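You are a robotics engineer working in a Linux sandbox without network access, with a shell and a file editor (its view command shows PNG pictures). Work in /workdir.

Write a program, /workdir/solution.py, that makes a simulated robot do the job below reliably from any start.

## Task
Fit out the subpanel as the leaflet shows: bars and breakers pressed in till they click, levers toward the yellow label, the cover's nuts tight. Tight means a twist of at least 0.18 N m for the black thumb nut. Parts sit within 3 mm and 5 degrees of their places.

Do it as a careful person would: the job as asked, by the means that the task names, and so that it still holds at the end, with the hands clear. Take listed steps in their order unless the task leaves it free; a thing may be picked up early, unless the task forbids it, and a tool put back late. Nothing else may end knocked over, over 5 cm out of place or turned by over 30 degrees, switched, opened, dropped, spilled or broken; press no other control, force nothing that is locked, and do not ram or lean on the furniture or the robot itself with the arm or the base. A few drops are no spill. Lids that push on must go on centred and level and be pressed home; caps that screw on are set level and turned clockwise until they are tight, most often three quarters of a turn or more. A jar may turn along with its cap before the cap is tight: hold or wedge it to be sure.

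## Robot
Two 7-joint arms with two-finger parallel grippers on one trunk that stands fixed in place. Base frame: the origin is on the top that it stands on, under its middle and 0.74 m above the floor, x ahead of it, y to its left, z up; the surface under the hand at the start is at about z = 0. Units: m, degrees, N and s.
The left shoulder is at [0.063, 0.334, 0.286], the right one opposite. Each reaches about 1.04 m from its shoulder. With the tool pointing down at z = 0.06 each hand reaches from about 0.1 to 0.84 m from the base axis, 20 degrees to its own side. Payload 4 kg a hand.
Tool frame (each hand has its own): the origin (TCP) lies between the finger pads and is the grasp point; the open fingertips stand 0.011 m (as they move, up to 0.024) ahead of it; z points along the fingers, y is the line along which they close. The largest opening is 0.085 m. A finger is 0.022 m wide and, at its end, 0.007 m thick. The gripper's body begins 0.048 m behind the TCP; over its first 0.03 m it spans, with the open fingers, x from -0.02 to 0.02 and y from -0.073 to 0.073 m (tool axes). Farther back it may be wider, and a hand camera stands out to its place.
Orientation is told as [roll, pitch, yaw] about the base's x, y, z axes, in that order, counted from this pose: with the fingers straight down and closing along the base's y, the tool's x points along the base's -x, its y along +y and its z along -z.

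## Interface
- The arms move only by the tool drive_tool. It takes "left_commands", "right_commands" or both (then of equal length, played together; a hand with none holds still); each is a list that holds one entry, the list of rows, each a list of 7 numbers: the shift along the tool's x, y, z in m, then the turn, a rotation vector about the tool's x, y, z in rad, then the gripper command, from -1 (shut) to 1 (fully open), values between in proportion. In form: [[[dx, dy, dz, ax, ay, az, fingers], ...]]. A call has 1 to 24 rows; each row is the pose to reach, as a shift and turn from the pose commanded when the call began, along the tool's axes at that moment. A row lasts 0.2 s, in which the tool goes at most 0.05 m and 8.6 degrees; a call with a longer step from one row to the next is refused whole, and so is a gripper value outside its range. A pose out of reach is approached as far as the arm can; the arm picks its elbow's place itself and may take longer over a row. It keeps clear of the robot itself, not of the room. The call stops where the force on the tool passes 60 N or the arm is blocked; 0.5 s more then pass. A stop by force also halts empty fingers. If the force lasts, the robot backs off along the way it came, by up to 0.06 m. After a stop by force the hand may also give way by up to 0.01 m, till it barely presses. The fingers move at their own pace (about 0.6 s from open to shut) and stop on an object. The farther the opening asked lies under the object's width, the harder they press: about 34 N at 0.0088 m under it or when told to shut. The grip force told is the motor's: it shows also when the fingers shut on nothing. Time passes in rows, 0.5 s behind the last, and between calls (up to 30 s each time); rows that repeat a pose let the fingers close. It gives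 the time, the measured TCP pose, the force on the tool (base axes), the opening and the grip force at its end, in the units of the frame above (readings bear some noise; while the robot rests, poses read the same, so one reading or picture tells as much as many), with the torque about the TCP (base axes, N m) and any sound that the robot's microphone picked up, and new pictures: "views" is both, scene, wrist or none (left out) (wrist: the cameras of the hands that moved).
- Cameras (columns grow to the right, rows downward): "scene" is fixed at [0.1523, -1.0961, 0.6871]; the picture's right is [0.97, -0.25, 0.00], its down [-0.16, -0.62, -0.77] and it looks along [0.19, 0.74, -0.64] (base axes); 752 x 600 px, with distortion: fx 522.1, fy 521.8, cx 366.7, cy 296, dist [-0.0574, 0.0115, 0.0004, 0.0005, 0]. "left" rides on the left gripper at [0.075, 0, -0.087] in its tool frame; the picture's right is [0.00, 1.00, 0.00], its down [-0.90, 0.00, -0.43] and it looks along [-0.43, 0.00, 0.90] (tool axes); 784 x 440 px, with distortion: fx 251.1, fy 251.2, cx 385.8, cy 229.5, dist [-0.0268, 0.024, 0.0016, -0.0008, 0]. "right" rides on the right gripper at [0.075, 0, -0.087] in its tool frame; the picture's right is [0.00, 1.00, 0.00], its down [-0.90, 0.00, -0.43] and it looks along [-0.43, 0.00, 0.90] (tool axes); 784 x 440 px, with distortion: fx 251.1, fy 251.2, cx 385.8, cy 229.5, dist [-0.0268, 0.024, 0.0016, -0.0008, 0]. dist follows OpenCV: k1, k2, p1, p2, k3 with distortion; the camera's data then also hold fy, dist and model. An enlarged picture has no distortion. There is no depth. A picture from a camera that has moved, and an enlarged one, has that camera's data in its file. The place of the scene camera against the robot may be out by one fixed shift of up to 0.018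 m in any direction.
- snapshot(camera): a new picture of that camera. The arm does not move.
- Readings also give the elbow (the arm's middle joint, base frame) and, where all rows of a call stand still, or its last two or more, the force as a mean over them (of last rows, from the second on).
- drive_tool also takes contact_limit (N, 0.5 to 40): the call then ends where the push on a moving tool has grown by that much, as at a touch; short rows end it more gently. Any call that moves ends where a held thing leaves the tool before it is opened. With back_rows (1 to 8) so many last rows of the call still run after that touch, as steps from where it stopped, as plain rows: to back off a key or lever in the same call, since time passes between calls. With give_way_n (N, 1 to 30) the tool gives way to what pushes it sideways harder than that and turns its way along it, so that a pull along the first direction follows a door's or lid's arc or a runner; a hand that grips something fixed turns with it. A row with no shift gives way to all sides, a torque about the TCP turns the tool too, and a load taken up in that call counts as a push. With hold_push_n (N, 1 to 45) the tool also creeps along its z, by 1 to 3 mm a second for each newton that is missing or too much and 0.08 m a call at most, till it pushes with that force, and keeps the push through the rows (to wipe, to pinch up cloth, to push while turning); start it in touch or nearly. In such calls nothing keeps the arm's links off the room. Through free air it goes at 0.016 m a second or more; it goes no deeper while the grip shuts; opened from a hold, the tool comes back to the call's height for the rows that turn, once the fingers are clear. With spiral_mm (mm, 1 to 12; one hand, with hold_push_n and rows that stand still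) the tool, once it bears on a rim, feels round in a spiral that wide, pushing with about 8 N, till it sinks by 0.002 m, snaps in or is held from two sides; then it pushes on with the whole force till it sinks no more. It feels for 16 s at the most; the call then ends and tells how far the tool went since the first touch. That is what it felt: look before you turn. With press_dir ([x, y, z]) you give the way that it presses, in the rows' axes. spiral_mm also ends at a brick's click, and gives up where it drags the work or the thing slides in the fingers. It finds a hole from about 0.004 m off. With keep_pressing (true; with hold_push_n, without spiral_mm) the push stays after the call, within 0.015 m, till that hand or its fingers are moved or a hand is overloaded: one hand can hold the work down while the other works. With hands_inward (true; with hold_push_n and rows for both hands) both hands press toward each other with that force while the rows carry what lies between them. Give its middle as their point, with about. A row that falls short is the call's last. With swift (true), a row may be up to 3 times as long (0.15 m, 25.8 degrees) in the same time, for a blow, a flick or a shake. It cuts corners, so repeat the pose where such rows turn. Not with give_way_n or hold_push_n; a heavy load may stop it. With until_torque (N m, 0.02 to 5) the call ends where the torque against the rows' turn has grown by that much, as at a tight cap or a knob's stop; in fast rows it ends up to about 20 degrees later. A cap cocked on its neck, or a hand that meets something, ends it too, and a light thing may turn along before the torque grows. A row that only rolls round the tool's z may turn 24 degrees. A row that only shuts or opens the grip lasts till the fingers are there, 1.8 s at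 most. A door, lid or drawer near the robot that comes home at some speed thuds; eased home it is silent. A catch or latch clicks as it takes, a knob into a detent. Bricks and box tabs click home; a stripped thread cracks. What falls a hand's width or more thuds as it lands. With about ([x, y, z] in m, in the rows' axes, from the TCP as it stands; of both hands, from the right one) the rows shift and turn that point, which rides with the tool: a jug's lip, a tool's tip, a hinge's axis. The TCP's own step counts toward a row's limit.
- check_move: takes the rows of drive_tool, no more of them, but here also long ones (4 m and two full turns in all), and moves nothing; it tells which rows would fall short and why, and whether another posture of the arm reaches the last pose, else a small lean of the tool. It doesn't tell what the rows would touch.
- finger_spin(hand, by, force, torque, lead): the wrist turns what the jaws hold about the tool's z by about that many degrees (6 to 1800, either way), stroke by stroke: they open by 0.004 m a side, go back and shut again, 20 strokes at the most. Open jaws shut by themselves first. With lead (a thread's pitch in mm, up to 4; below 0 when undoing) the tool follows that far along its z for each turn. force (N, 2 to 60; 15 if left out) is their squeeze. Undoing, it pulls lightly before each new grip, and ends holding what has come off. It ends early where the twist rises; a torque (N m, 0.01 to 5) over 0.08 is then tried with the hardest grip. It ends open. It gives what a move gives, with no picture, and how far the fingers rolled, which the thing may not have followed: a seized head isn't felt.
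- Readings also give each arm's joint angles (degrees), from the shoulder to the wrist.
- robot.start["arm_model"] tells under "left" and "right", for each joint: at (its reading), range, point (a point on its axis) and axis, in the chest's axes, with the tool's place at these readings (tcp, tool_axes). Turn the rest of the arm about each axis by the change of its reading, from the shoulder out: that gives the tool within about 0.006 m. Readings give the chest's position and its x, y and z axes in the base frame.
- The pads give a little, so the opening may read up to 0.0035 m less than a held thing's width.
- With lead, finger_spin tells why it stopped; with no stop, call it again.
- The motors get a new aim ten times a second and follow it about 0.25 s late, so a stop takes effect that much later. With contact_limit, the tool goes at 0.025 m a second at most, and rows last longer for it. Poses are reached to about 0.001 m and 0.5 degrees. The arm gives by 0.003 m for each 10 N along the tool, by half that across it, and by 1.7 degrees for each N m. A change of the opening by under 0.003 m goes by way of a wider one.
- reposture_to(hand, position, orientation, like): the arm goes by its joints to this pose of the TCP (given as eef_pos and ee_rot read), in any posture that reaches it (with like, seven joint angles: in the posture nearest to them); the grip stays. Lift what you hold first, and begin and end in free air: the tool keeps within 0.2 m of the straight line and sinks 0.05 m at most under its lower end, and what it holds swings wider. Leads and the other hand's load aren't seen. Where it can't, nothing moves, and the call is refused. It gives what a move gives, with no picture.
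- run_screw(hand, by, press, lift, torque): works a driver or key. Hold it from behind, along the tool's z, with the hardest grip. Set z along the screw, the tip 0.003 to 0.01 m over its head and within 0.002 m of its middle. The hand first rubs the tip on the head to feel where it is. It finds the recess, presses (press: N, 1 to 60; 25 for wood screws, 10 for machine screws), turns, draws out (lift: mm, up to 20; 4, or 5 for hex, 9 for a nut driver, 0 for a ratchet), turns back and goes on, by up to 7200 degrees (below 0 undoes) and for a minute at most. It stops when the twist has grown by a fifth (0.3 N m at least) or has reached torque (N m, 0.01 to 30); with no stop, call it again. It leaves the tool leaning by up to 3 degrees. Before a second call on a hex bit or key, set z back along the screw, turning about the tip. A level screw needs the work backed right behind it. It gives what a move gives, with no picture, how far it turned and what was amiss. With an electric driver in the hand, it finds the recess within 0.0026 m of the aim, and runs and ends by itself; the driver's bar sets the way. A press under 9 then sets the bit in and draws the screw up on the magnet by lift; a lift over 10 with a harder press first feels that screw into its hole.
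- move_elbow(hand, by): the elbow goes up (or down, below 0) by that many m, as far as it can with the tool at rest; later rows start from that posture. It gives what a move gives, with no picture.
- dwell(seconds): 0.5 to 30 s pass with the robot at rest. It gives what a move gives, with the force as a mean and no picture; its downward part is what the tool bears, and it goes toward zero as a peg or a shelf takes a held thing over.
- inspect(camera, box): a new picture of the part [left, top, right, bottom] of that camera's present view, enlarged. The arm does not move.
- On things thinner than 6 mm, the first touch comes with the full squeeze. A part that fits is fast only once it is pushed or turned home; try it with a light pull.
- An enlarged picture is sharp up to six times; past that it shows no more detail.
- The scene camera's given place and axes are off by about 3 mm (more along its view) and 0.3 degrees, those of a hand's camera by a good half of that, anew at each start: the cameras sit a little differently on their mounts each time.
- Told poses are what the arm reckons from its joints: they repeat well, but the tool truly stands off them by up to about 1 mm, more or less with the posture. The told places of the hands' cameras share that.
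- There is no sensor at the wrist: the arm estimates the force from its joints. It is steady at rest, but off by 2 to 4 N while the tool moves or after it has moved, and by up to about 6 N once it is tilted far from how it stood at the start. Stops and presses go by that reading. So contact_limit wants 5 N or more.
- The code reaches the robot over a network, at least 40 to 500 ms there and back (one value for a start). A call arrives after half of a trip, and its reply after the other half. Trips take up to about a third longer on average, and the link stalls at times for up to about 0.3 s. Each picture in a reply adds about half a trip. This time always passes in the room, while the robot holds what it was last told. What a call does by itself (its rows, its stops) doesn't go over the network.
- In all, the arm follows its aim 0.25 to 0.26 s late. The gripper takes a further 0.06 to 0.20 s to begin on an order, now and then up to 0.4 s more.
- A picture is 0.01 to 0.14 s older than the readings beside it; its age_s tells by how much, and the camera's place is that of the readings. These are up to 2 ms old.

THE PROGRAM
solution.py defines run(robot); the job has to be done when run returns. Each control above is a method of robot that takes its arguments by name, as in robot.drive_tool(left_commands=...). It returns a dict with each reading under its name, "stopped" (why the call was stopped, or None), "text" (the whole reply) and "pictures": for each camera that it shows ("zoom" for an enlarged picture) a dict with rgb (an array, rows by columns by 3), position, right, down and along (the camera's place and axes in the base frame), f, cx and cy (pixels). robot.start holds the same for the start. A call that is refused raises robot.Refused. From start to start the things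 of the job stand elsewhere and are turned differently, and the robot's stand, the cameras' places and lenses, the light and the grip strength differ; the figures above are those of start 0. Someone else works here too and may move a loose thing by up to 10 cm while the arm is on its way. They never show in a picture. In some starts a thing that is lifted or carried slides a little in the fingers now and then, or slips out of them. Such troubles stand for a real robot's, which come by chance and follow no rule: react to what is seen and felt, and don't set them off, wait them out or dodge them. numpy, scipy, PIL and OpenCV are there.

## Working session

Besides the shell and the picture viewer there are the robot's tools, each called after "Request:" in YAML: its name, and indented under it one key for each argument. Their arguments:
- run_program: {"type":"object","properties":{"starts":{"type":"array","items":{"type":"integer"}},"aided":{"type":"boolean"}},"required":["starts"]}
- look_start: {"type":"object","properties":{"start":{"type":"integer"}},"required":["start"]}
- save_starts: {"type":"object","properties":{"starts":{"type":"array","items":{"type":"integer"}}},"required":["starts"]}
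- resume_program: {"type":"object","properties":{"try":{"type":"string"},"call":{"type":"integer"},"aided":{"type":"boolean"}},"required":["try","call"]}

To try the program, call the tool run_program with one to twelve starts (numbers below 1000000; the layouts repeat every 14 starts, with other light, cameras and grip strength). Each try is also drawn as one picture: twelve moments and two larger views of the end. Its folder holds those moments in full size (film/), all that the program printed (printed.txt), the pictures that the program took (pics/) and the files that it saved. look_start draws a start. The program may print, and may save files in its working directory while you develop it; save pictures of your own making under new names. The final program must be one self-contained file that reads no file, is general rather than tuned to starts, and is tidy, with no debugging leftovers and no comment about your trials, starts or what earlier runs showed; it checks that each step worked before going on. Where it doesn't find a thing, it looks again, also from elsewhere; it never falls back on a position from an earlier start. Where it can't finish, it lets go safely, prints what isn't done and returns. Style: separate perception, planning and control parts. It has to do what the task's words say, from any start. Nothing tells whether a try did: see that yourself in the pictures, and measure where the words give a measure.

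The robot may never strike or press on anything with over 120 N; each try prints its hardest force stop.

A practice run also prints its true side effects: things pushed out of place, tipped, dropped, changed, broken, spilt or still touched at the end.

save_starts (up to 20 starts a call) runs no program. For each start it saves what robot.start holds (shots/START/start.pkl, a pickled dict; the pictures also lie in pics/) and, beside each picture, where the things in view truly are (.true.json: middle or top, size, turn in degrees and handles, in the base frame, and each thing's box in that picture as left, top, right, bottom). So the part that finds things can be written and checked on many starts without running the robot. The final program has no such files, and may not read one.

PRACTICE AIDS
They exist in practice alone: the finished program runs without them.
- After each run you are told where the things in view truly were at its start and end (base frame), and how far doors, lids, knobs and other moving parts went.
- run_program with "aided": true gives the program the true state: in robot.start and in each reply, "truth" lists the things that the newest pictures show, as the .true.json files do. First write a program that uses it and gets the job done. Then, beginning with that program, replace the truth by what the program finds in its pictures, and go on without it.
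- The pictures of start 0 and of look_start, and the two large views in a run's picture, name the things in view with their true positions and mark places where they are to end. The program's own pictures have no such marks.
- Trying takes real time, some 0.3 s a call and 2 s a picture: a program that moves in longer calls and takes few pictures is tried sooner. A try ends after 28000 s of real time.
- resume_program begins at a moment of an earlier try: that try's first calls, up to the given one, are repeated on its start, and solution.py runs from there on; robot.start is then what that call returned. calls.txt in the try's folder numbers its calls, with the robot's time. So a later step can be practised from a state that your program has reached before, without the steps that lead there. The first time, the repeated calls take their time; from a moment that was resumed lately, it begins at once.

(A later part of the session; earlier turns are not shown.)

```bash
cd /workdir && cat src/00_head.py src/10_shape.py src/15_models.py src/17_kinds.py
```

```text
"""Fit out the subpanel: bars, breakers, grommets, cover and thumb nuts, in the leaflet's order.

The file has five parts: geometry and the models of the things, perception, planning, control, and the job itself.
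Poses are 4 x 4 matrices in the base frame, lengths are in metres (the models' tables are in millimetres).
"""
import collections
import contextlib
import functools
import itertools
import math
import re

import cv2
import numpy as np
from scipy.spatial.distance import cdist
from scipy.spatial.transform import Rotation

MM = 0.001
UP = np.array([0.0, 0.0, 1.0])
TOOL_DOWN = np.diag([-1.0, 1.0, -1.0])


class Trouble(Exception):
    """A step did not work out."""


# ======================================================================================================================
# Geometry
# ======================================================================================================================

def frame(position=(0, 0, 0), axes=None):
    pose = np.eye(4)
    pose[:3, 3] = position
    if axes is not None:
        pose[:3, :3] = axes
    return pose


def shift(x=0.0, y=0.0, z=0.0):
    return frame((x, y, z))


def rotation(vector):
    return cv2.Rodrigues(np.asarray(vector, float))[0]


def rotation_vector(axes):
    return Rotation.from_matrix(axes).as_rotvec()


def turn(axis, degrees):
    return frame(axes=rotation(np.eye(3)['xyz'.index(axis)] * math.radians(degrees)))


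def standing(x, y, z, yaw):
    return shift(x, y, z) @ turn('z', yaw)


def inverse(pose):
    axes = pose[:3, :3].T
    return frame(-axes @ pose[:3, 3], axes)


def carry(pose, points):
    return np.asarray(points) @ pose[:3, :3].T + pose[:3, 3]


def nudged(pose, twist, pivot):
    """The pose moved by (x, y, z) and turned by a rotation vector, both in the pivot's frame."""
    return pivot @ frame(twist[:3], rotation(twist[3:])) @ inverse(pivot) @ pose


def pointing_down(x, y, z, yaw):
    return standing(x, y, z, yaw) @ frame(axes=TOOL_DOWN)


def yaw_of(pose):
    return math.degrees(math.atan2(pose[1, 0], pose[0, 0]))


def tilt_of(pose):
    return math.degrees(math.acos(np.clip(pose[2, 2], -1, 1)))


def distance(a, b):
    return float(np.linalg.norm(a[:3, 3] - b[:3, 3]))


def angle_between(a, b):
    return math.degrees(np.linalg.norm(rotation_vector(a[:3, :3].T @ b[:3, :3])))


def unit(vectors):
    return vectors / np.maximum(np.linalg.norm(vectors, axis=-1, keepdims=True), 1e-12)


def blend(a, b, share):
    spin = rotation_vector(a[:3, :3].T @ b[:3, :3])
    return frame(a[:3, 3] + share * (b[:3, 3] - a[:3, 3]), a[:3, :3] @ rotation(share * spin))


# ======================================================================================================================
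# Models of the things
# ======================================================================================================================

COLOURS = {
    'table': (215, 160, 100), 'hand': (30, 27, 24), 'black': (40, 38, 35), 'grey': (125, 118, 108),
    'rim': (195, 182, 168), 'plate': (210, 198, 185), 'board': (190, 120, 60), 'copper': (245, 150, 65),
    'red': (195, 35, 28), 'yellow': (235, 180, 35), 'blue': (45, 90, 180), 'green': (50, 145, 55),
    'white': (238, 230, 212), 'steel': (205, 195, 182), 'brass': (225, 175, 60), 'pale': (205, 208, 215), 'shade': (132, 128, 122)}
MATERIALS = list(COLOURS)
PALETTE = np.array(list(COLOURS.values()), float)
TABLE, HAND = MATERIALS.index('table'), MATERIALS.index('hand')


def box(material, x, y, z):
    """A box; each side is a (from, to) pair or a width about the middle, in millimetres."""
    spans = [sorted(s) if np.ndim(s) else (-s / 2, s / 2) for s in (x, y, z)]
    return MATERIALS.index(material), False, np.array(spans, float).T * MM


def drum(material, x, y, diameter, z):
    """An upright cylinder."""
    r = diameter / 2
    return MATERIALS.index(material), True, np.array([(x - r, x + r), (y - r, y + r), z], float).T * MM


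class Shape:
    """A rigid thing made of boxes and upright cylinders, with points spread along its edges."""

    def __init__(self, solids, spacing=3.0):
        self.solids, self.spacing = solids, spacing
        self.material = np.array([s[0] for s in solids])
        self.round = np.array([s[1] for s in solids])
        self.low, self.high = (np.array([s[2][i] for s in solids]) for i in (0, 1))
        self.middle = (self.low.min(0) + self.high.max(0)) / 2
        self.size = self.high.max(0) - self.low.min(0)
        self.radius = np.linalg.norm(self.size) / 2
        self.corners = self.middle + self.size * np.array(list(itertools.product((-0.5, 0.5), repeat=3)))
        self.counts = np.maximum(np.round((self.high - self.low) / (spacing * MM)), 1).astype(int)
        points, tangents = [], []
        for low, high, is_round, count in zip(self.low, self.high, self.round, self.counts):
            if is_round:
                angle = np.linspace(0, 2 * np.pi, max(10, 3 * count[0]), endpoint=False)
                ring = np.stack([np.cos(angle), np.sin(angle), 0 * angle], 1)
                for z in (low[2], high[2]):
                    points.append(np.r_[(low + high)[:2] / 2, z] + ring * (high - low)[0] / 2)
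                    tangents.append(np.cross(UP, ring))
                continue
            for axis, a, b in itertools.product(range(3), (low, high), (low, high)):
                edge = np.empty((count[axis], 3))
                edge[:, axis] = low[axis] + (high - low)[axis] * (np.arange(count[axis]) + 0.5) / count[axis]
                edge[:, (axis + 1) % 3], edge[:, (axis + 2) % 3] = a[(axis + 1) % 3], b[(axis + 2) % 3]
                if (high - low)[axis] > 1.5 * MM:
                    points.append(edge)
                    tangents.append(np.tile(np.eye(3)[axis], (count[axis], 1)))
        self.points, self.tangents = np.vstack(points), np.vstack(tangents)

    def joined(self, other, offset):
        """This shape with another one fixed to it."""
        return Shape(self.solids + [(*solid[:2], solid[2] + offset) for solid in other.solids], self.spacing)

    def edges(self, eye):
        """Edge points and their directions, with the cylinders' outlines as seen from the eye."""
        points, tangents = [self.points], [self.tangents]
        for low, high, count in zip(self.low[self.round], self.high[self.round], self.counts[self.round]):
            centre, radius = (low + high)[:2] / 2, (high - low)[0] / 2
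            away = eye[:2] - centre
            spread = math.acos(min(1.0, radius / max(np.linalg.norm(away), 1e-9)))
            z = low[2] + (high - low)[2] * (np.arange(count[2]) + 0.5) / count[2]
            for angle in math.atan2(away[1], away[0]) + np.array([-spread, spread]):
                x, y = centre + radius * np.array([math.cos(angle), math.sin(angle)])
                points.append(np.stack([x + 0 * z, y + 0 * z, z], 1))
                tangents.append(np.tile(UP, (len(z), 1)))
        return np.vstack(points), np.vstack(tangents)

    def cast(self, eye, rays):
        """For unit rays from the eye: how far each goes before it meets the shape, and the material there."""
        depth, material = np.full(len(rays), np.inf), np.full(len(rays), TABLE)
        to_middle = self.middle - eye
        close = np.flatnonzero(np.linalg.norm(np.cross(rays, to_middle), axis=1) < self.radius)
        if not len(close):
            return depth, material
        rays = np.where(np.abs(rays[close]) < 1e-9, 1e-9, rays[close])
        enter, leave = -np.inf, np.inf
        for axis in range(3):
            a = (self.low[:, axis] - eye[axis])[None] / rays[:, axis, None]
            b = (self.high[:, axis] - eye[axis])[None] / rays[:, axis, None]
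            enter, leave = np.maximum(enter, np.minimum(a, b)), np.minimum(leave, np.maximum(a, b))
        if self.round.any():
            offset = eye[:2] - (self.low + self.high)[self.round, :2] / 2
            radius = (self.high - self.low)[self.round, 0] / 2
            a, b = (rays[:, :2] ** 2).sum(1)[:, None], rays[:, :2] @ offset.T
            square = b * b - a * ((offset ** 2).sum(1) - radius ** 2)
            root = np.sqrt(np.maximum(square, 0))
            enter[:, self.round] = np.where(square > 0, np.maximum(enter[:, self.round], (-b - root) / a), np.inf)
            leave[:, self.round] = np.minimum(leave[:, self.round], (-b + root) / a)
        enter = np.where((enter < leave) & (enter > 0), enter, np.inf)
        first = enter.argmin(1)
        depth[close] = enter[np.arange(len(rays)), first]
        material[close] = np.where(np.isfinite(depth[close]), self.material[first], TABLE)
        return depth, material

    def gap(self, points):
        """Distance from each point to the shape; below zero inside."""
        off = np.abs(points[:, None] - (self.low + self.high) / 2)
        half = (self.high - self.low) / 2
        over = off - half
        radial = np.linalg.norm(off[:, self.round, :2], axis=2) - half[self.round, 0]
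        over[:, self.round, 0], over[:, self.round, 1] = radial, np.minimum(radial, 0)
        return (np.linalg.norm(np.maximum(over, 0), axis=2) + np.minimum(over.max(2), 0)).min(1)


# The housing's frame: x along the row of slots, left to right as seen from the yellow label, which is on the -y wall.
SLOT_PITCH, RIM_HEIGHT, STUD_TOP = 25.4, 71.0, 87.0
STUDS = ((-134.2, -74.0), (134.2, 74.0))


def housing_shape():
    solids = [box('board', 340, 224, (0, 20)), box('grey', 309, 193, (20, 24)), box('black', 211.5, 76, (24, 29.3))]
    for side, (x, y) in zip((-1, 1), STUDS):
        ends = (side * 155.1, side * 151.1)
        for material, wall, notch in (('grey', (20, 70.7), (20, 44.1)), ('rim', (70.7, RIM_HEIGHT), (44.1, 44.4))):
            solids += [box(material, 310.2, (side * 97.1, side * 93.1), wall), box(material, ends, 31, notch),
                       box(material, ends, (15.5, 93.1), wall), box(material, ends, (-93.1, -15.5), wall)]
        solids += [drum('grey', x, y, 18.2, (24, 70.7)), drum('rim', x, y, 18.2, (70.7, RIM_HEIGHT)),
                   drum('steel', x, y, 6, (RIM_HEIGHT, STUD_TOP - 1)),
                   box('black', 211.5, (side * 38, side * 43.1), (24, 38)),
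                   box('black', 117.3, (side * 55.45, side * 76.75), (24, 33.8))]
    for i in range(9):
        x = (i - 4) * SLOT_PITCH
        solids.append(box('black', (x - 0.8, x + 0.8), 76, (29.3, 36)))
    for i in range(8):
        x, y = (i - 3.5) * SLOT_PITCH, 10 * (-1) ** i
        solids.append(box('copper', (x - 7, x + 7), (y - 14.3, y + 14.3), (29.3, 29.55)))
    return Shape(solids, 5)


def cover_shape():
    solids = []
    for side, (x, y) in zip((-1, 1), STUDS):
        solids += [box('plate', 310, (side * 26.2, side * 97), (0, 3)), box('plate', (side * 103.5, side * 155), 52.4, (0, 3)),
                   box('black', 69, (side * 55.5, side * 66.5), (3, 21)), drum('black', x, y, 7.6, (2.9, 3.05))]
    return Shape(solids, 4)


def breaker_shape(colour, poles=1):
    """The lever is toward -y."""
    extra = (poles - 1) * SLOT_PITCH
    solids = [box('black', 22.6 + extra, 74.6, (0, 9)), box('black', 24.5 + extra, 75, (9, 40)),
              box(colour, 24.3 + extra, 49.8, (40, 55)), box('white', 19.2, (4.5, 19.7), (55, 55.1)),
              box('black', 12.2 + extra, (-16.7, -9.7), (55, 65))]
    solids += [drum('brass', (i - (poles - 1) / 2) * SLOT_PITCH, -31.4, 7.1, (40, 40.5)) for i in range(poles)]
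    return Shape(solids, 2.5)


def bar_shape(base, strip, screws, sides=None):
    solids = [drum(screws, (i - 3.5) * 12.1, 0, 5.6, (23.2, 24)) for i in range(8)]
    for material, length, width, low, high in ((base, 110, 14, 0, 14.5), (strip, 98.3, 8.4, 14.5, 23.2)):
        if sides:
            solids.append(box(sides, length, width, (low, high - 0.1)))
        solids.append(box(material, length, width, (high - 0.1 if sides else low, high)))
    return Shape(solids, np.array([3, 0.7, 1.5]))


def grommet_shape():
    cheeks = [box('black', (side * 2.6, side * 7.3), 40.1, (0, 30.7)) for side in (-1, 1)]
    return Shape(cheeks + [box('black', 5.2, 29.6, (4, 30.7))], 1.5)


def nut_shape():
    return Shape([drum('black', 0, 0, 26.5, (7, 21)), drum('brass', 0, 0, 12, (0, 7))], 1.5)


def leaflet_shape():
    """The card, with its origin in the middle of the lower edge and y up its slope."""
    return Shape([box('white', 420, (0, 328), (-2, 0))], 12)


def leaflet_pose(x, y, yaw):
    return standing(x, y, 0, yaw) @ turn('x', 54)


HOUSING, LEAFLET = housing_shape(), leaflet_shape()

# The gripper, in the tool's frame.
FULL_OPENING = 0.0853
CAMERA_ON_TOOL = frame((0.075, 0, -0.087), Rotation.from_matrix([[0, -0.903, -0.429], [1, 0, 0], [0, -0.429, 0.903]]).as_matrix())


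def fingertip(opening):
    """How far the fingertips stand ahead of the TCP."""
    return (math.sqrt(57.5 ** 2 - (37 - (FULL_OPENING - opening) / MM / 2) ** 2) - 33) * MM


@functools.cache
def gripper_shape(opening_mm, camera=True, pad=0.0):
    """The gripper at an opening; `pad` makes it thicker all round."""
    inner, tip = opening_mm / 2, fingertip(opening_mm * MM) / MM

    def part(width, y, z):
        return box('hand', width + 2 * pad, (min(y) - pad, max(y) + pad), (min(z) - pad, max(z) + pad))

    solids = [part(30, (-22, 22), (-60, -45)), part(30, (-40, 40), (-95, -60)), drum('hand', 0, 0, 76, (-160, -95))]
    for s in (-1, 1):
        solids += [part(22, (s * inner, s * (inner + 7)), (tip - 37.5, tip)),
                   part(16, (s * (inner + 7), s * (inner + 12.5)), (tip - 38, tip - 6)),
                   part(27, (s * inner, s * (inner + 18)), (tip - 42, tip - 37.5)),
                   part(30, (s * inner, s * (inner + 31)), (tip - 54, tip - 42))]
        for share in (0.2, 0.5, 0.8):
            y, z = inner + 7 + share * (6 - inner), tip - 45 + share * (-33 - tip)
            solids.append(part(39, (s * (y - 9), s * (y + 9)), (z - 9, z + 9)))
            y, z = inner + 25 + share * (33 - inner), tip - 50 + share * (-28 - tip)
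            solids.append(part(16, (s * (y - 9), s * (y + 9)), (z - 9, z + 9)))
    if camera:
        solids += [box('hand', (63, 94), 32, (-113, -77)), box('hand', (-55, -30), 30, (-118, -77)),
                   box('hand', (30, 79), 96, (-172, -126))]
    return Shape(solids, 7)



# A grip closes along the thing's y turned by `yaw`, on faces `width` apart; the fingertips pass `centre` by `bite`.
Grip = collections.namedtuple('Grip', 'centre yaw width bite')


class Kind:
    """What is known of a sort of part beforehand. Lengths are given in millimetres.

    `mark` is the colour that gives it away and `patches` are where that shows. `grips` serve for fitting it and
    `spare_grips` for moving it about. `tumbles` are the turns from upright in which it can lie, `turns` those in which
    it fits its seat. It begins to engage `lead_in` over its seat, and is lowered that far `aside` of its neighbour.
    """

    def __init__(self, name, shape, mark, patches, grips, spare_grips=(), tumbles=(), turns=(0, 180), clicks=False,
                 lead_in=0, aside=0, thread=0):
        self.name, self.shape, self.mark, self.turns, self.clicks = name, shape, mark, turns, clicks
        self.patches, self.lead_in, self.aside, self.thread = np.array(patches) * MM, lead_in * MM, aside * MM, thread * MM
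        self.grips, self.spare_grips = ([Grip(np.array(c) * MM, yaw, w * MM, b * MM) for c, yaw, w, b in group]
                                        for group in (grips, spare_grips))
        self.rests = []
        for pose in [np.eye(4), *(turn(axis, degrees) for axis, degrees in tumbles)]:
            middle = carry(pose, shape.middle)
            self.rests.append(shift(-middle[0], -middle[1], -carry(pose, shape.points)[:, 2].min()) @ pose)


def breaker_kind(colour, poles=1):
    across = 24.5 + (poles - 1) * SLOT_PITCH
    return Kind(f'{colour} breaker', breaker_shape(colour, poles), colour, [(0, -3, 50)], [((0, 0, 48), 0, 49.8, 7)],
                [((0, 0, 42), 90, across, 10), ((0, 0, 22), 90, across, 8), ((0, 0, 22), 0, 75, 8)],
                [('y', 90), ('y', -90), ('x', 90), ('x', -90)], turns=(0,), clicks=True, lead_in=9, aside=1.5)


def bar_kind(name, patches, *materials):
    return Kind(name, bar_shape(*materials), materials[0], [(x, 0, 14) for x in patches], [((0, 0, 19), 0, 8.4, 3.8)],
                [((0, 0, 9), 0, 14, 4)], [('x', 90), ('x', -90)], clicks=True, lead_in=5)


RED, YELLOW, BLUE, DOUBLE = breaker_kind('red'), breaker_kind('yellow'), breaker_kind('blue'), breaker_kind('green', 2)
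GROUND_BAR = bar_kind('green bar', (-50, 0, 50), 'green', 'copper', 'steel')
NEUTRAL_BAR = bar_kind('white bar', (0,), 'pale', 'pale', 'shade', 'shade')
GROMMET = Kind('grommet', grommet_shape(), 'black', [(0, 0, 15)], [((0, 0, 22), 90, 15, 6.5)], [((0, 0, 17), 0, 40, 6)],
               [('y', 90), ('x', 90), ('x', 180)], lead_in=31)
NUT = Kind('thumb nut', nut_shape(), 'black', [(0, 0, 14)], [((0, 0, 14), yaw, 26, 3) for yaw in range(0, 180, 15)], (),
           [('y', 51), ('y', 90), ('y', 180)], turns=range(0, 360, 30), lead_in=13, thread=6)
COVER = Kind('cover', cover_shape(), 'plate', [(0, 0, 3)], [((0, y, 12), 0, 11, 6) for y in (-61, 61)], lead_in=24)
THREAD_PITCH = 1 * MM

# The leaflet's steps: each part with its seat in the housing's frame (millimetres).
ROW = (RED, YELLOW, BLUE, RED, BLUE, YELLOW)
STEPS = [(GROUND_BAR, (0, -66.1, 32)), (NEUTRAL_BAR, (0, 66.1, 32)), (DOUBLE, (-3 * SLOT_PITCH, 0, 30)),
         *((kind, ((i - 1.5) * SLOT_PITCH, 0, 30)) for i, kind in enumerate(ROW)),
         (GROMMET, (-153.1, 0, 41.3)), (GROMMET, (153.1, 0, 41.3)), (COVER, (0, 0, 71.8)),
         *((NUT, (x, y, 75)) for x, y in STUDS)]


class Thing:
    """Something on the table, where it was last seen."""

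    def __init__(self, shape, pose, kind=None, score=0.0):
        self.shape, self.pose, self.kind, self.score = shape, pose, kind, score

    @property
    def middle(self):
        return carry(self.pose, self.shape.middle)

    @property
    def corners(self):
        return carry(self.pose, self.shape.corners)

    @property
    def level(self):
        return carry(self.pose, self.shape.points)[:, 2].min()


class Table:
    """All that has been seen. Until the leaflet is found, a slope across the whole table stands in for it."""

    def __init__(self):
        self.housing, self.parts, self.span, self.room = None, [], (-0.9, 0.9), np.empty((0, 3))
        self.leaflet = Thing(Shape([box('white', 2000, (0, 328), (-2, 0))], 50), leaflet_pose(0.48, 0, -90))

    def holds(self, point):
        return 0.02 < point[0] < 0.64 and self.span[0] < point[1] < self.span[1]

    def things(self, without=()):
        return [t for t in (self.housing, self.leaflet, *self.parts) if t is not None and t not in without]

    def bodies(self, without=()):
        return [(t.shape, t.pose) for t in self.things(without)]
```

```bash
cd /workdir && cat src/20_fit.py src/30_find.py src/35_track.py
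```

```text
# ======================================================================================================================
# Perception: pictures, and models fitted to their edges
# ======================================================================================================================

class Picture:
    """One picture from a hand's camera. `fix` corrects the told camera pose; the gripper hides a part of the view."""

    def __init__(self, data, fix, tool, opening):
        self.rgb = np.asarray(data['rgb'])
        self.smooth = cv2.GaussianBlur(self.rgb, (0, 0), 0.7)
        axes = np.array([data['right'], data['down'], data['along']], float).T
        self.told = frame(data['position'], Rotation.from_matrix(axes).as_matrix())
        self.focal = np.array([data['f'], data.get('fy', data['f'])], float)
        self.centre = np.array([data['cx'], data['cy']], float)
        self.size = np.array(self.rgb.shape[1::-1])
        self.fix, self.tool = fix, tool
        self.hand = [(gripper_shape(round(opening / MM), camera=False, pad=1.5), tool)]

    @property
    def pose(self):
        return nudged(self.told, self.fix, self.told)

    @property
    def eye(self):
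        return self.pose[:3, 3]

    def project(self, points, pose=None):
        local = carry(inverse(self.pose if pose is None else pose), points)
        return self.centre + self.focal * local[..., :2] / np.maximum(local[..., 2:], 1e-3)

    def rays(self, pixels):
        flat = (np.asarray(pixels, float).reshape(-1, 2) - self.centre) / self.focal
        return unit(np.c_[flat, np.ones(len(flat))]) @ self.pose[:3, :3].T

    def on_level(self, pixels, z):
        """Where the pixels' rays meet the level z."""
        rays = self.rays(pixels)
        return self.eye + rays * ((z - self.eye[2]) / np.minimum(rays[:, 2], -1e-3))[:, None]

    def holds(self, pixels, border=2):
        return ((pixels > border) & (pixels < self.size - 1 - border)).all(-1)

    def shown(self, bodies):
        """A mask of the pixels in which any of these bodies, or the hand, should show."""
        pixels = np.stack(np.meshgrid(*(np.arange(1.5, n, 4) for n in self.size)), -1)
        depth = cast([*bodies, *self.hand], self.eye, self.rays(pixels))[0].reshape(pixels.shape[:2])
        mask = cv2.dilate(np.isfinite(depth).astype(np.uint8), np.ones((3, 3), np.uint8))
        return cv2.resize(mask, tuple(self.size.tolist()), interpolation=cv2.INTER_NEAREST) > 0

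    def logs(self):
        return np.ascontiguousarray(np.log(self.smooth + np.float32(8)).transpose(2, 0, 1))

    def coolness(self):
        """About zero on wood, higher on white, grey and black, lower in the shadows on wood."""
        cool = self.logs[2] - self.logs[0]
        return cool - np.percentile(cool, 25)

    def colours(self):
        """Masks of the colours that tell the parts apart."""
        red, green, blue = self.logs
        bright = self.smooth.max(2) / np.percentile(self.smooth.max(2), 80)
        masks = {'red': (red - green > 0.8) & (green - blue < 0.5), 'green': (green - red > 0.05) & (2 * green - red - blue > 0.35) & (green > blue),
                 'blue': (blue - green > 0.15) & (blue - red > 0.4),
                 'yellow': (green - blue > 0.65) & (red - green < 0.42 * (green - blue)) & (bright > 0.4)}
        dark = (bright < 0.15) | ((bright < 0.4) & (self.coolness > 0))
        return {**masks, 'black': dark & ~np.any(list(masks.values()), 0), 'pale': (self.coolness > 0.25) & (bright > 0.4)}


def sample(image, pixels):
    pixels = pixels.astype(np.float32)
    return cv2.remap(image, pixels[..., 0], pixels[..., 1], cv2.INTER_LINEAR, borderMode=cv2.BORDER_REPLICATE).astype(np.float32)


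def cast(bodies, eye, rays):
    """The depth and material that each ray meets first among (shape, pose) pairs."""
    depth, material = np.full(len(rays), np.inf), np.full(len(rays), TABLE)
    for shape, pose in bodies:
        found, kind = shape.cast(carry(inverse(pose), eye), rays @ pose[:3, :3])
        material, depth = np.where(found < depth, kind, material), np.minimum(found, depth)
    return depth, material


class Outline:
    """The edge points of a posed shape that a picture should show, each with the change of colour across it."""

    LEAST_CONTRAST = 45

    def __init__(self, picture, shape, pose, others=()):
        self.picture, eye = picture, picture.eye
        local, tangents = shape.edges(carry(inverse(pose), eye))
        index = np.flatnonzero(picture.holds(picture.project(carry(pose, local)), 3))
        points = carry(pose, local[index])
        reach = np.linalg.norm(points - eye, axis=1)
        rays = unit(points - eye)
        bodies = [(shape, pose), *others, *picture.hand]
        seen = cast(bodies, eye, rays)[0] > reach - 0.4 * MM
        across = np.cross(rays, tangents[index] @ pose[:3, :3].T)
        seen &= np.linalg.norm(across, axis=1) > 0.25
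        index, points, reach, rays, across = index[seen], points[seen], reach[seen], rays[seen], unit(across[seen])
        steps = np.array([-2.2, -0.3, 0.3, 2.2])[:, None, None] / picture.focal[0]
        sides = cast(bodies, eye, unit(rays + steps * across).reshape(-1, 3))[1].reshape(4, -1)
        change = PALETTE[sides[2]] - PALETTE[sides[1]]
        keep = (sides[0] == sides[1]) & (sides[2] == sides[3]) & (sides != HAND).all(0)
        keep &= np.linalg.norm(change, axis=1) > self.LEAST_CONTRAST
        self.index, self.sides, self.change = index[keep], sides[1:3, keep], unit(change[keep])
        self.local, points = local[self.index], points[keep]
        self.pixels = picture.project(points)
        self.along = unit(picture.project(points + 1e-4 * tangents[self.index] @ pose[:3, :3].T) - self.pixels)
        aside = (picture.project(points + 1e-4 * across[keep]) - self.pixels) / 1e-4
        normal = self.along[:, ::-1] * (1, -1)
        self.normal = normal * np.sign((normal * aside).sum(1))[:, None]
        self.scale = float(np.median(np.abs((normal * aside).sum(1)))) if len(points) else 1.0

    def __len__(self):
        return len(self.local)

    def profiles(self, reach):
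        """How steeply the colour changes in the expected way, at offsets (pixels) across each edge point."""
        step = max(0.5, reach / 30)
        offsets = np.arange(-math.ceil(reach / step) - 2, math.ceil(reach / step) + 3) * step
        line = self.pixels[:, None] + offsets[:, None] * self.normal[:, None]
        colour = sum(sample(self.picture.smooth, line + k * self.along[:, None]) for k in (-1.5, 0, 1.5)) / 3
        level = (colour * self.change[:, None]).sum(2)
        span = 2 if step < 0.8 else 1
        slope = level[:, 2 + span:level.shape[1] - 2 + span] - level[:, 2 - span:-2 - span]
        return offsets[2:-2], slope

    def strength(self, slope):
        """Slopes as shares from 0 to 1, high only at the steepest place around."""
        around = cv2.dilate(slope.astype(np.float32), np.ones((1, 9), np.uint8))
        return np.clip(slope / np.maximum(around, 1e-3), 0, 1) ** 3 * np.clip((slope - 3) / 22, 0, 1)

    def match(self, reach):
        """The offset of the best edge within reach of each point, and a weight for it."""
        offsets, slope = self.profiles(reach)
        peaks = np.zeros_like(slope)
        peaks[:, 1:-1] = np.where((slope[:, 1:-1] >= slope[:, :-2]) & (slope[:, 1:-1] > slope[:, 2:]), slope[:, 1:-1], 0)
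        best = np.clip((np.sqrt(np.maximum(peaks, 0)) * np.exp(-0.5 * (offsets / reach) ** 2)).argmax(1), 1, len(offsets) - 2)
        rows = np.arange(len(best))
        a, b, c = slope[rows, best - 1], slope[rows, best], slope[rows, best + 1]
        fine = np.clip((c - a) / np.maximum(2 * (2 * b - a - c), 1e-6), -0.5, 0.5)
        return offsets[best] + fine * (offsets[1] - offsets[0]), np.clip((peaks[rows, best] - 4) / 25, 0, 1)

    def offsets(self, pose, camera=None):
        """How far (pixels) the edge points move across their edges with another pose of the thing or the camera."""
        return ((self.picture.project(carry(pose, self.local), camera) - self.pixels) * self.normal).sum(1)


# A pose, and the share of the edges expected there that were found.
Fit = collections.namedtuple('Fit', 'pose score')


def twists(**ranges):
    """A grid of twists; each of x, y, z (mm) and rx, ry, rz (degrees) is given as (reach, step)."""
    axes = []
    for name, size in zip(('x', 'y', 'z', 'rx', 'ry', 'rz'), spreads(1, 1, 1, 1, 1, 1)):
        reach, step = ranges.get(name, (0, 1))
        axes.append(np.arange(-int(reach / step), int(reach / step) + 1) * step * size)
    return np.stack(np.meshgrid(*axes), -1).reshape(-1, 6)


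def spreads(x, y, z, rx, ry, rz):
    return np.r_[np.array([x, y, z]) * MM, np.radians([rx, ry, rz])]


def vote(pictures, shape, pose, grid, others=(), pivot=None):
    """The best of the poses that the grid's twists lead to, by the edges that each would explain."""
    pivot = frame(carry(pose, shape.middle)) if pivot is None else pivot
    total, count = np.zeros(len(grid)), 0
    for picture in pictures:
        outline = Outline(picture, shape, pose, others)
        if len(outline) < 5:
            continue
        slopes = np.stack([outline.offsets(nudged(pose, 1e-4 * e, pivot)) for e in np.eye(6)], 1) / 1e-4
        thin = max(1, len(outline) // 300)
        moved = slopes[::thin] @ grid.T
        offsets, slope = outline.profiles(min(np.abs(moved).max() + 2, 150))
        step = offsets[1] - offsets[0]
        blur = max(2, round(1.2 * MM * outline.scale / step))
        strength = cv2.dilate(outline.strength(slope)[::thin], np.ones((1, blur | 1), np.uint8))
        strength = cv2.GaussianBlur(strength, (0, 0), sigmaX=0.5 * blur + 0.3, sigmaY=0.01)
        cells = np.clip(np.round((moved - offsets[0]) / step), 0, len(offsets) - 1).astype(np.int32)
        total += np.take_along_axis(strength, cells, 1).sum(0) * thin
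        count += len(outline)
    return Fit(nudged(pose, grid[total.argmax()], pivot), total.max() / (count + 10)) if count else Fit(pose, 0.0)


def refine(pictures, shape, pose, spread, others=(), pivot=None, reaches=(2.5, 1.5, 0.8, 0.6), camera_spread=None):
    """Draw the pose onto the pictures' edges, sought within each of `reaches` (mm) in turn.

    `spread` tells how far the pose may stray. With `camera_spread`, the correction that the pictures share is fitted too.
    """
    pivot = frame(carry(pose, shape.middle)) if pivot is None else pivot
    state, score = np.zeros(6), 0.0
    if camera_spread is not None:
        state, spread = np.r_[state, pictures[0].fix], np.r_[spread, camera_spread]
    for reach in reaches:
        outlines = [o for o in (Outline(p, shape, nudged(pose, state[:6], pivot), others) for p in pictures) if len(o) >= 5]
        if not outlines:
            return Fit(pose, 0.0)

        def moved(s):
            cameras = [nudged(o.picture.told, s[6:], o.picture.told) if len(s) > 6 else None for o in outlines]
            return np.concatenate([o.offsets(nudged(pose, s[:6], pivot), c) for o, c in zip(outlines, cameras)])

        slopes = np.stack([moved(state + 1e-5 * e) for e in np.eye(len(state))], 1) / 1e-5
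        reach_px = [max(2.0, reach * MM * o.scale) for o in outlines]
        found, weight = (np.concatenate(v) for v in zip(*[o.match(r) for o, r in zip(outlines, reach_px)]))
        width = np.concatenate([np.full(len(o), r) for o, r in zip(outlines, reach_px)])
        noise = np.concatenate([np.full(len(o), 1.0 + 0.3 * MM * o.scale) for o in outlines])
        change = np.zeros(len(state))
        for narrow in (1.0, 0.6, 0.4, 0.4):
            w = weight / (1 + ((found - slopes @ change) / (narrow * width)) ** 2) ** 2 / noise ** 2
            normal = slopes.T @ (w[:, None] * slopes) + np.diag(spread ** -2.0)
            change = np.linalg.solve(normal, slopes.T @ (w * found) - state / spread ** 2)
        state = state + change
        if camera_spread is not None:
            pictures[0].fix[:] = state[6:]
        hit = np.abs(found - slopes @ change) < noise
        score = float((np.minimum(1.5 * weight, 1) * hit).sum() / (len(hit) + 5))
    return Fit(nudged(pose, state[:6], pivot), score)


# ======================================================================================================================
# Perception: finding the things
# ======================================================================================================================

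LEAST_SCORE = 0.42


class TopView:
    """The table from straight above, sharp at one level, pieced together from pictures."""

    CELL = 0.003

    def __init__(self, pictures, level, x=(-0.06, 0.72), y=(-0.9, 0.9)):
        self.pictures = pictures
        self.points = np.stack(np.broadcast_arrays(np.arange(*x, self.CELL)[None], np.arange(*y, self.CELL)[:, None], level), -1)
        self.pixels = [p.project(self.points) for p in pictures]
        slant = np.stack([np.where(p.holds(pixels) & (sample(p.shown([]).astype(np.uint8), pixels) == 0),
                                   np.linalg.norm(self.points - p.eye, axis=2) / (p.eye[2] - level), np.inf)
                          for p, pixels in zip(pictures, self.pixels)])
        self.source, self.seen = slant.argmin(0), slant.min(0) < 2

    def of(self, feature):
        """The map of a feature, which is a function of a picture."""
        layers = np.stack([sample(feature(p), pixels) for p, pixels in zip(self.pictures, self.pixels)])
        return np.take_along_axis(layers, self.source[None], 0)[0]

    def slabs(self, feature, length, width, yaws=range(0, 180, 4), flanks=((0, 1), (0, -1), (1, 0), (-1, 0)), without=()):
        """Poses of the rectangles in which a feature stands most clearly higher than on their flanks."""
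        seen = self.seen & (self.of(lambda p: p.shown(without).astype(np.uint8)) == 0)
        layers = np.dstack([self.of(feature) * seen, seen]).astype(np.float32)
        side = int(math.hypot(*seen.shape))
        cells, rim = np.maximum(np.round((np.array([length, width]) - 0.004) / self.CELL), 1).astype(int), 4
        found = []
        for yaw in yaws:
            warp = cv2.getRotationMatrix2D((seen.shape[1] / 2, seen.shape[0] / 2), yaw, 1)
            warp[:, 2] += (side - np.array(seen.shape[::-1])) / 2
            turned = cv2.warpAffine(layers, warp, (side, side))

            def mean(size, least_seen):
                total = cv2.blur(turned, tuple(size.tolist()))
                return np.where(total[..., 1] > least_seen, total[..., 0] / np.maximum(total[..., 1], 0.01), np.nan)

            around = [mean(np.array([rim, cells[1]]), 0.2), mean(np.array([cells[0], rim]), 0.2)]
            inside, steps = mean(cells, 0.6), []
            for flank in flanks:
                offset = np.array(flank) * ((cells + rim) // 2 + 2)
                steps.append(inside - np.roll(around[abs(flank[1])], -offset[::-1], (0, 1)))
            steps = np.clip(np.nan_to_num(steps), -0.1, 0.8)
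            score = cv2.blur((steps.min(0) + steps.mean(0)).astype(np.float32), (3, 3))
            for _ in range(3):
                _, best, _, peak = cv2.minMaxLoc(score)
                cv2.circle(score, peak, 15, -1, -1)
                x, y = cv2.invertAffineTransform(warp) @ (*peak, 1) * self.CELL + self.points[0, 0, :2]
                found.append((best, standing(x, y, 0, yaw)))
        poses = []
        for _, pose in sorted(found, key=lambda f: -f[0]):
            if all(distance(pose, p) > 0.03 for p in poses):
                poses.append(pose)
        return poses[:4]


def paleness(picture):
    return np.clip(picture.coolness, 0, 0.5)


def darkness(picture):
    return -np.log(picture.smooth[..., 2] + np.float32(25))


def best_views(pictures, point, count):
    """The pictures that show the point from most nearly above."""
    showing = [p for p in pictures if p.holds(p.project(point), 12)]
    return sorted(showing, key=lambda p: np.linalg.norm((p.eye - point)[:2]))[:count]


def settle_on(pictures, shape, guesses, others=(), reach=10, turn_reach=6):
    """The best fit near any of the guesses for something that rests on the table or on a tray."""
    grid = twists(x=(reach, 2), y=(reach, 2), rz=(turn_reach, min(turn_reach, math.degrees(0.002 / shape.radius))))
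    fits = sorted((vote(pictures, shape, guess, grid, others) for guess in guesses), key=lambda f: -f.score)
    fits = [refine(pictures, shape, fit.pose, spreads(4, 4, 1.5, 0.1, 0.1, 6), others) for fit in fits[:2]]
    return max(fits, key=lambda f: f.score, default=Fit(np.eye(4), 0.0))


def find_large(pictures, shape, guesses):
    fits = [settle_on(best_views(pictures, guess[:3, 3], 2), shape, [guess], reach=16, turn_reach=4) for guess in guesses]
    return max(fits, key=lambda f: f.score)


def find_housing(pictures, shape=HOUSING):
    """By its grey box or its dark row of slots. Which way round it stands is left open."""
    guesses = TopView(pictures, 0.06).slabs(paleness, 0.31, 0.194) + TopView(pictures, 0.034).slabs(darkness, 0.2115, 0.086)
    if shape is not HOUSING:
        guesses += [guess @ turn('z', 180) for guess in guesses]
    return find_large(pictures, shape, guesses)


def label_evidence(pictures, pose):
    """Above zero where the yellow label is on the front wall of the housing so posed, below where it is on the back."""
    evidence = 0.0
    for side in (1, -1):
        points = carry(pose, np.array([(x, -97.3 * side, z) for x in range(-40, 41, 5) for z in range(38, 56, 3)]) * MM)
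        shares = []
        for picture in pictures:
            pixels, facing = picture.project(points), -side * unit(picture.eye - points.mean(0)) @ pose[:3, 1]
            if facing > 0.15 and picture.holds(pixels).all():
                column, row = np.round(pixels).astype(int).T
                if not picture.shown([])[row, column].any():
                    red, green, blue = picture.logs[:, row, column]
                    shares.append(np.mean((green - blue > 0.65) & (red - green < 0.6 * (green - blue))))
        evidence += side * (max(shares, default=0.3) - 0.3)
    return evidence


def find_leaflet(pictures, known):
    """By the pale strip along its lower edge."""
    view = TopView(pictures, 0.008, x=(0.42, 0.67), y=(-0.6, 0.6))
    strip = view.slabs(paleness, 0.42, 0.02, range(-114, -64, 2), ((0, -1),), known)[0]
    pose = leaflet_pose(*carry(strip, (0, -0.007, 0))[:2], yaw_of(strip))
    return Fit(pose, settle_on(pictures, LEAFLET, [pose], known, reach=14, turn_reach=3).score)


def colour_agreement(picture, kind, pose, others):
    """How well the black and the telling colour of a part, so posed, match those in the picture."""
    pixels_per_mm = picture.focal[0] * MM / np.linalg.norm(picture.eye - pose[:3, 3])
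    corners, step = picture.project(carry(pose, kind.shape.corners)), max(1, round(1.2 * pixels_per_mm))
    low, high = (np.clip(v, 0, picture.size - 1).astype(int) for v in (corners.min(0) - 4 * step, corners.max(0) + 4 * step))
    column, row = np.meshgrid(*(np.arange(a, b + 1, step) for a, b in zip(low, high)))
    rays = picture.rays(np.stack([column, row], -1))
    depth, material = (v.reshape(row.shape) for v in cast([(kind.shape, pose)], picture.eye, rays))
    other_depth = cast([*others, *picture.hand], picture.eye, rays)[0].reshape(row.shape)
    counted = np.isinf(other_depth) | (depth < other_depth)
    agreement = []
    for colour in {kind.mark, 'black'} & {MATERIALS[m] for m in kind.shape.material}:
        expected, found = (material == MATERIALS.index(colour)) & counted, picture.colours[colour][row, column] & counted
        possible = np.isfinite(depth) if colour == 'pale' else expected
        shares = [(a & (cv2.dilate(b.astype(np.uint8), None) > 0)).sum() / (a.sum() + 5) for a, b in ((expected, found), (found, possible))]
        agreement.append(np.prod(shares))
    return float(np.mean(agreement))


def judged(picture, kind, fit, others):
    return Thing(kind.shape, fit.pose, kind, fit.score ** 0.65 * colour_agreement(picture, kind, fit.pose, others) ** 0.35)


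def in_plain_view(picture, point, others):
    clear = cast([*others, *picture.hand], picture.eye, unit(point - picture.eye)[None])[0][0] > np.linalg.norm(point - picture.eye)
    return clear and picture.holds(picture.project(point), 25)


def seen_again(picture, part, others):
    """The part as another picture shows it near its place."""
    return judged(picture, part.kind, settle_on([picture], part.shape, [part.pose], others), others)


def part_on_ray(picture, kind, pixel, rests, others, level=0.002):
    """The best fit of a part that has a patch of its telling colour at this pixel."""
    found = []
    for rest in rests:
        span = 360 // len(kind.turns) if abs(rest[2, 2]) > 0.99 else 360
        guesses = []
        for patch, yaw in itertools.product(kind.patches, range(0, span, 20)):
            pose = standing(0, 0, level, yaw) @ rest
            centre = carry(pose, patch)
            guesses.append(shift(*(picture.on_level(pixel, centre[2])[0] - centre)) @ pose)
        fit = settle_on([picture], kind.shape, guesses, others, reach=min(12, kind.shape.radius / MM / 4), turn_reach=10)
        found.append(judged(picture, kind, fit, others))
    return max(found, key=lambda t: t.score)


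def blobs(picture, colour, others):
    """The middles of the patches of a colour that have a part's size and that no known thing explains."""
    pixels_per_mm = picture.focal[0] * MM / (picture.eye[2] - 0.03)
    mask = (picture.colours[colour] & ~picture.shown(others)).astype(np.uint8)
    size = cv2.getStructuringElement(cv2.MORPH_ELLIPSE, (round(6 * pixels_per_mm) | 1,) * 2)
    mask = cv2.morphologyEx(mask, cv2.MORPH_OPEN if colour == 'black' else cv2.MORPH_CLOSE, size)
    least, most = {'black': (200, 3000), 'green': (35, 6000)}.get(colour, (150, 6000))
    for contour in cv2.findContours(mask, cv2.RETR_EXTERNAL, cv2.CHAIN_APPROX_SIMPLE)[0]:
        moments = cv2.moments(cv2.convexHull(contour))
        if moments['m00'] > 0:
            pixel = np.array([moments['m10'], moments['m01']]) / moments['m00']
            spot = picture.on_level(pixel, 0.03)[0]
            area = moments['m00'] * (((spot - picture.eye) @ picture.pose[:3, 2]) / picture.focal[0] / MM) ** 2
            if least < area < most and picture.holds(pixel, 8):
                yield pixel


def find_parts(pictures, wanted, table):
    """The wanted parts (a list of kinds) that show in the pictures besides the things known."""
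    found, known = [], table.bodies()

    def keep(candidates):
        for part in sorted(candidates, key=lambda t: -t.score):
            alone = all(t.shape.gap(carry(inverse(t.pose), [part.middle]))[0] > 0.008 for t in found)
            if part.score > LEAST_SCORE and alone and sum(t.kind is part.kind for t in found) < wanted.count(part.kind):
                found.append(part)
                known.append((part.shape, part.pose))

    def explained(picture, pixel, candidates):
        bodies = [(t.shape, t.pose) for t in candidates if t.score > 0.8]
        return np.isfinite(cast(bodies, picture.eye, picture.rays(pixel))[0][0])

    if COVER in wanted:
        guesses = TopView(pictures, 0.007, y=table.span).slabs(darkness, 0.207, 0.052, without=known)
        fit = find_large(pictures, COVER.shape, [shift(z=0.003) @ guess for guess in guesses])
        keep([Thing(COVER.shape, fit.pose, COVER, fit.score)])
    for colour in ('green', 'blue', 'red', 'yellow', 'black', 'pale'):
        kinds = [kind for kind in dict.fromkeys(wanted) if kind.mark == colour]
        if not kinds:
            continue
        if colour == 'pale':
            hiding = [body for body in known if body[0] is not COVER.shape]
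            slabs = TopView(pictures, 0.018, y=table.span).slabs(paleness, 0.106, 0.014, range(0, 180, 6), without=hiding)
            seeds = [(p, p.project(spot)) for spot in (s[:3, 3] + 0.018 * UP for s in slabs) for p in best_views(pictures, spot, 2)]
        else:
            seeds = [(p, pixel) for p in pictures for pixel in blobs(p, colour, known) if table.holds(p.on_level(pixel, 0.03)[0])]
        candidates = []
        for picture, pixel in sorted(seeds, key=lambda seed: seed[0].rays(seed[1])[0, 2]):
            if not explained(picture, pixel, candidates):
                parts = [part_on_ray(picture, kind, pixel, kind.rests[:1], known) for kind in kinds]
                if 0.25 < max(t.score for t in parts) < 0.8:
                    tumbled = max((part_on_ray(picture, kind, pixel, kind.rests[1:], known) for kind in kinds), key=lambda t: t.score)
                    tumbled.score -= 0.08
                    parts.append(tumbled)
                candidates.append(max(parts, key=lambda t: t.score))
        keep(candidates)
    return found


def find_span(pictures):
    """Where the table ends to the right and to the left: there the rows of the top view turn dark."""
    view = TopView(pictures, 0.0, x=(0.12, 0.54))
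    y, profile = view.points[:, 0, 1], np.percentile(view.of(lambda p: p.smooth[..., 1]), 88, axis=1)
    dark = (profile < 0.58 * np.median(profile[np.abs(y) < 0.25])) & (view.seen.mean(1) > 0.7)
    return y[dark & (y < -0.25)].max(initial=y[0]), y[dark & (y > 0.25)].min(initial=y[-1])


def find_room(pictures, table):
    """Places on the bare wood, or under loose parts: x, y and how far the wood reaches around each."""
    view = TopView(pictures, 0.0, x=(0.05, 0.62), y=table.span)
    wood = cv2.medianBlur((np.abs(view.of(lambda p: p.coolness) - 0.03) < 0.26).astype(np.uint8), 9) > 0
    vacant = view.of(lambda p: p.shown([(t.shape, t.pose) for t in table.parts if t.kind is not COVER]).astype(np.uint8)) > 0
    room = cv2.distanceTransform(np.pad((wood | vacant) & view.seen, 1).astype(np.uint8), cv2.DIST_L2, 5)[1:-1, 1:-1]
    return np.dstack([view.points[..., :2], room * view.CELL])[::3, ::3].reshape(-1, 3)


# ======================================================================================================================
# Perception: following things closely
# ======================================================================================================================

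def calibrate(pictures, housing, others):
    """Fit the housing and the camera's place on its hand together, from pictures taken with the hand turned about."""
    guess = vote(pictures[:1], housing.shape, housing.pose, twists(x=(8, 1), y=(8, 1), rz=(2, 0.5)), others)
    return refine(pictures, housing.shape, guess.pose, spreads(5, 5, 0.01, 0.01, 0.01, 3), others,
                  reaches=(4, 3, 2, 1, 0.7, 0.6), camera_spread=spreads(2, 2, 3, 0.3, 0.3, 0.3))


def refit_housing(picture, housing, others, point):
    """The housing as it stands now, most exact at the given point."""
    def from_guess(pose):
        return refine([picture], housing.shape, pose, spreads(2, 2, 0.7, 0.1, 0.1, 0.7), others, frame(point))

    fit = from_guess(housing.pose)
    if fit.score < 0.7:
        wide = from_guess(vote([picture], housing.shape, housing.pose, twists(x=(12, 1.5), y=(12, 1.5), rz=(4, 0.5)), others).pose)
        fit = wide if wide.score > fit.score + 0.05 else fit
    return fit


def refit_resting(pictures, part, others):
    """A loose part from close by. Where it is not clear how it lies, the other ways are tried too."""
    kind, picture = part.kind, pictures[-1]
    found = seen_again(picture, part, others)
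    if len(pictures) == 1 and kind is not COVER and (found.score < 0.6 or kind is NUT):
        pixel = picture.project(carry(found.pose, kind.patches.mean(0)))
        other = part_on_ray(picture, kind, pixel, kind.rests, others)
        found = other if other.score > found.score + 0.06 else found
    if len(pictures) > 1:
        found = judged(picture, kind, refine(pictures, kind.shape, found.pose, spreads(3, 3, 3, 0.1, 0.1, 3), others), others)
    return found


def refit_held(picture, shape, hold, others):
    """A part's pose in the tool's frame. It can slide between the pads and turn about the line along which they close."""
    tool = picture.tool
    fit = refine([picture], shape, tool @ hold, spreads(0.7, 0.7, 0.4, 0.5, 0.8, 0.8), others, tool)
    grid = twists(x=(10, 1), z=(9, 1.5), ry=(15, 1.5))
    slid = refine([picture], shape, vote([picture], shape, tool @ hold, grid, others, tool).pose,
                  spreads(2, 0.7, 2, 0.5, 4, 1), others, tool)
    fit = slid if slid.score > fit.score + 0.07 else fit
    return Fit(inverse(tool) @ fit.pose, fit.score)
```

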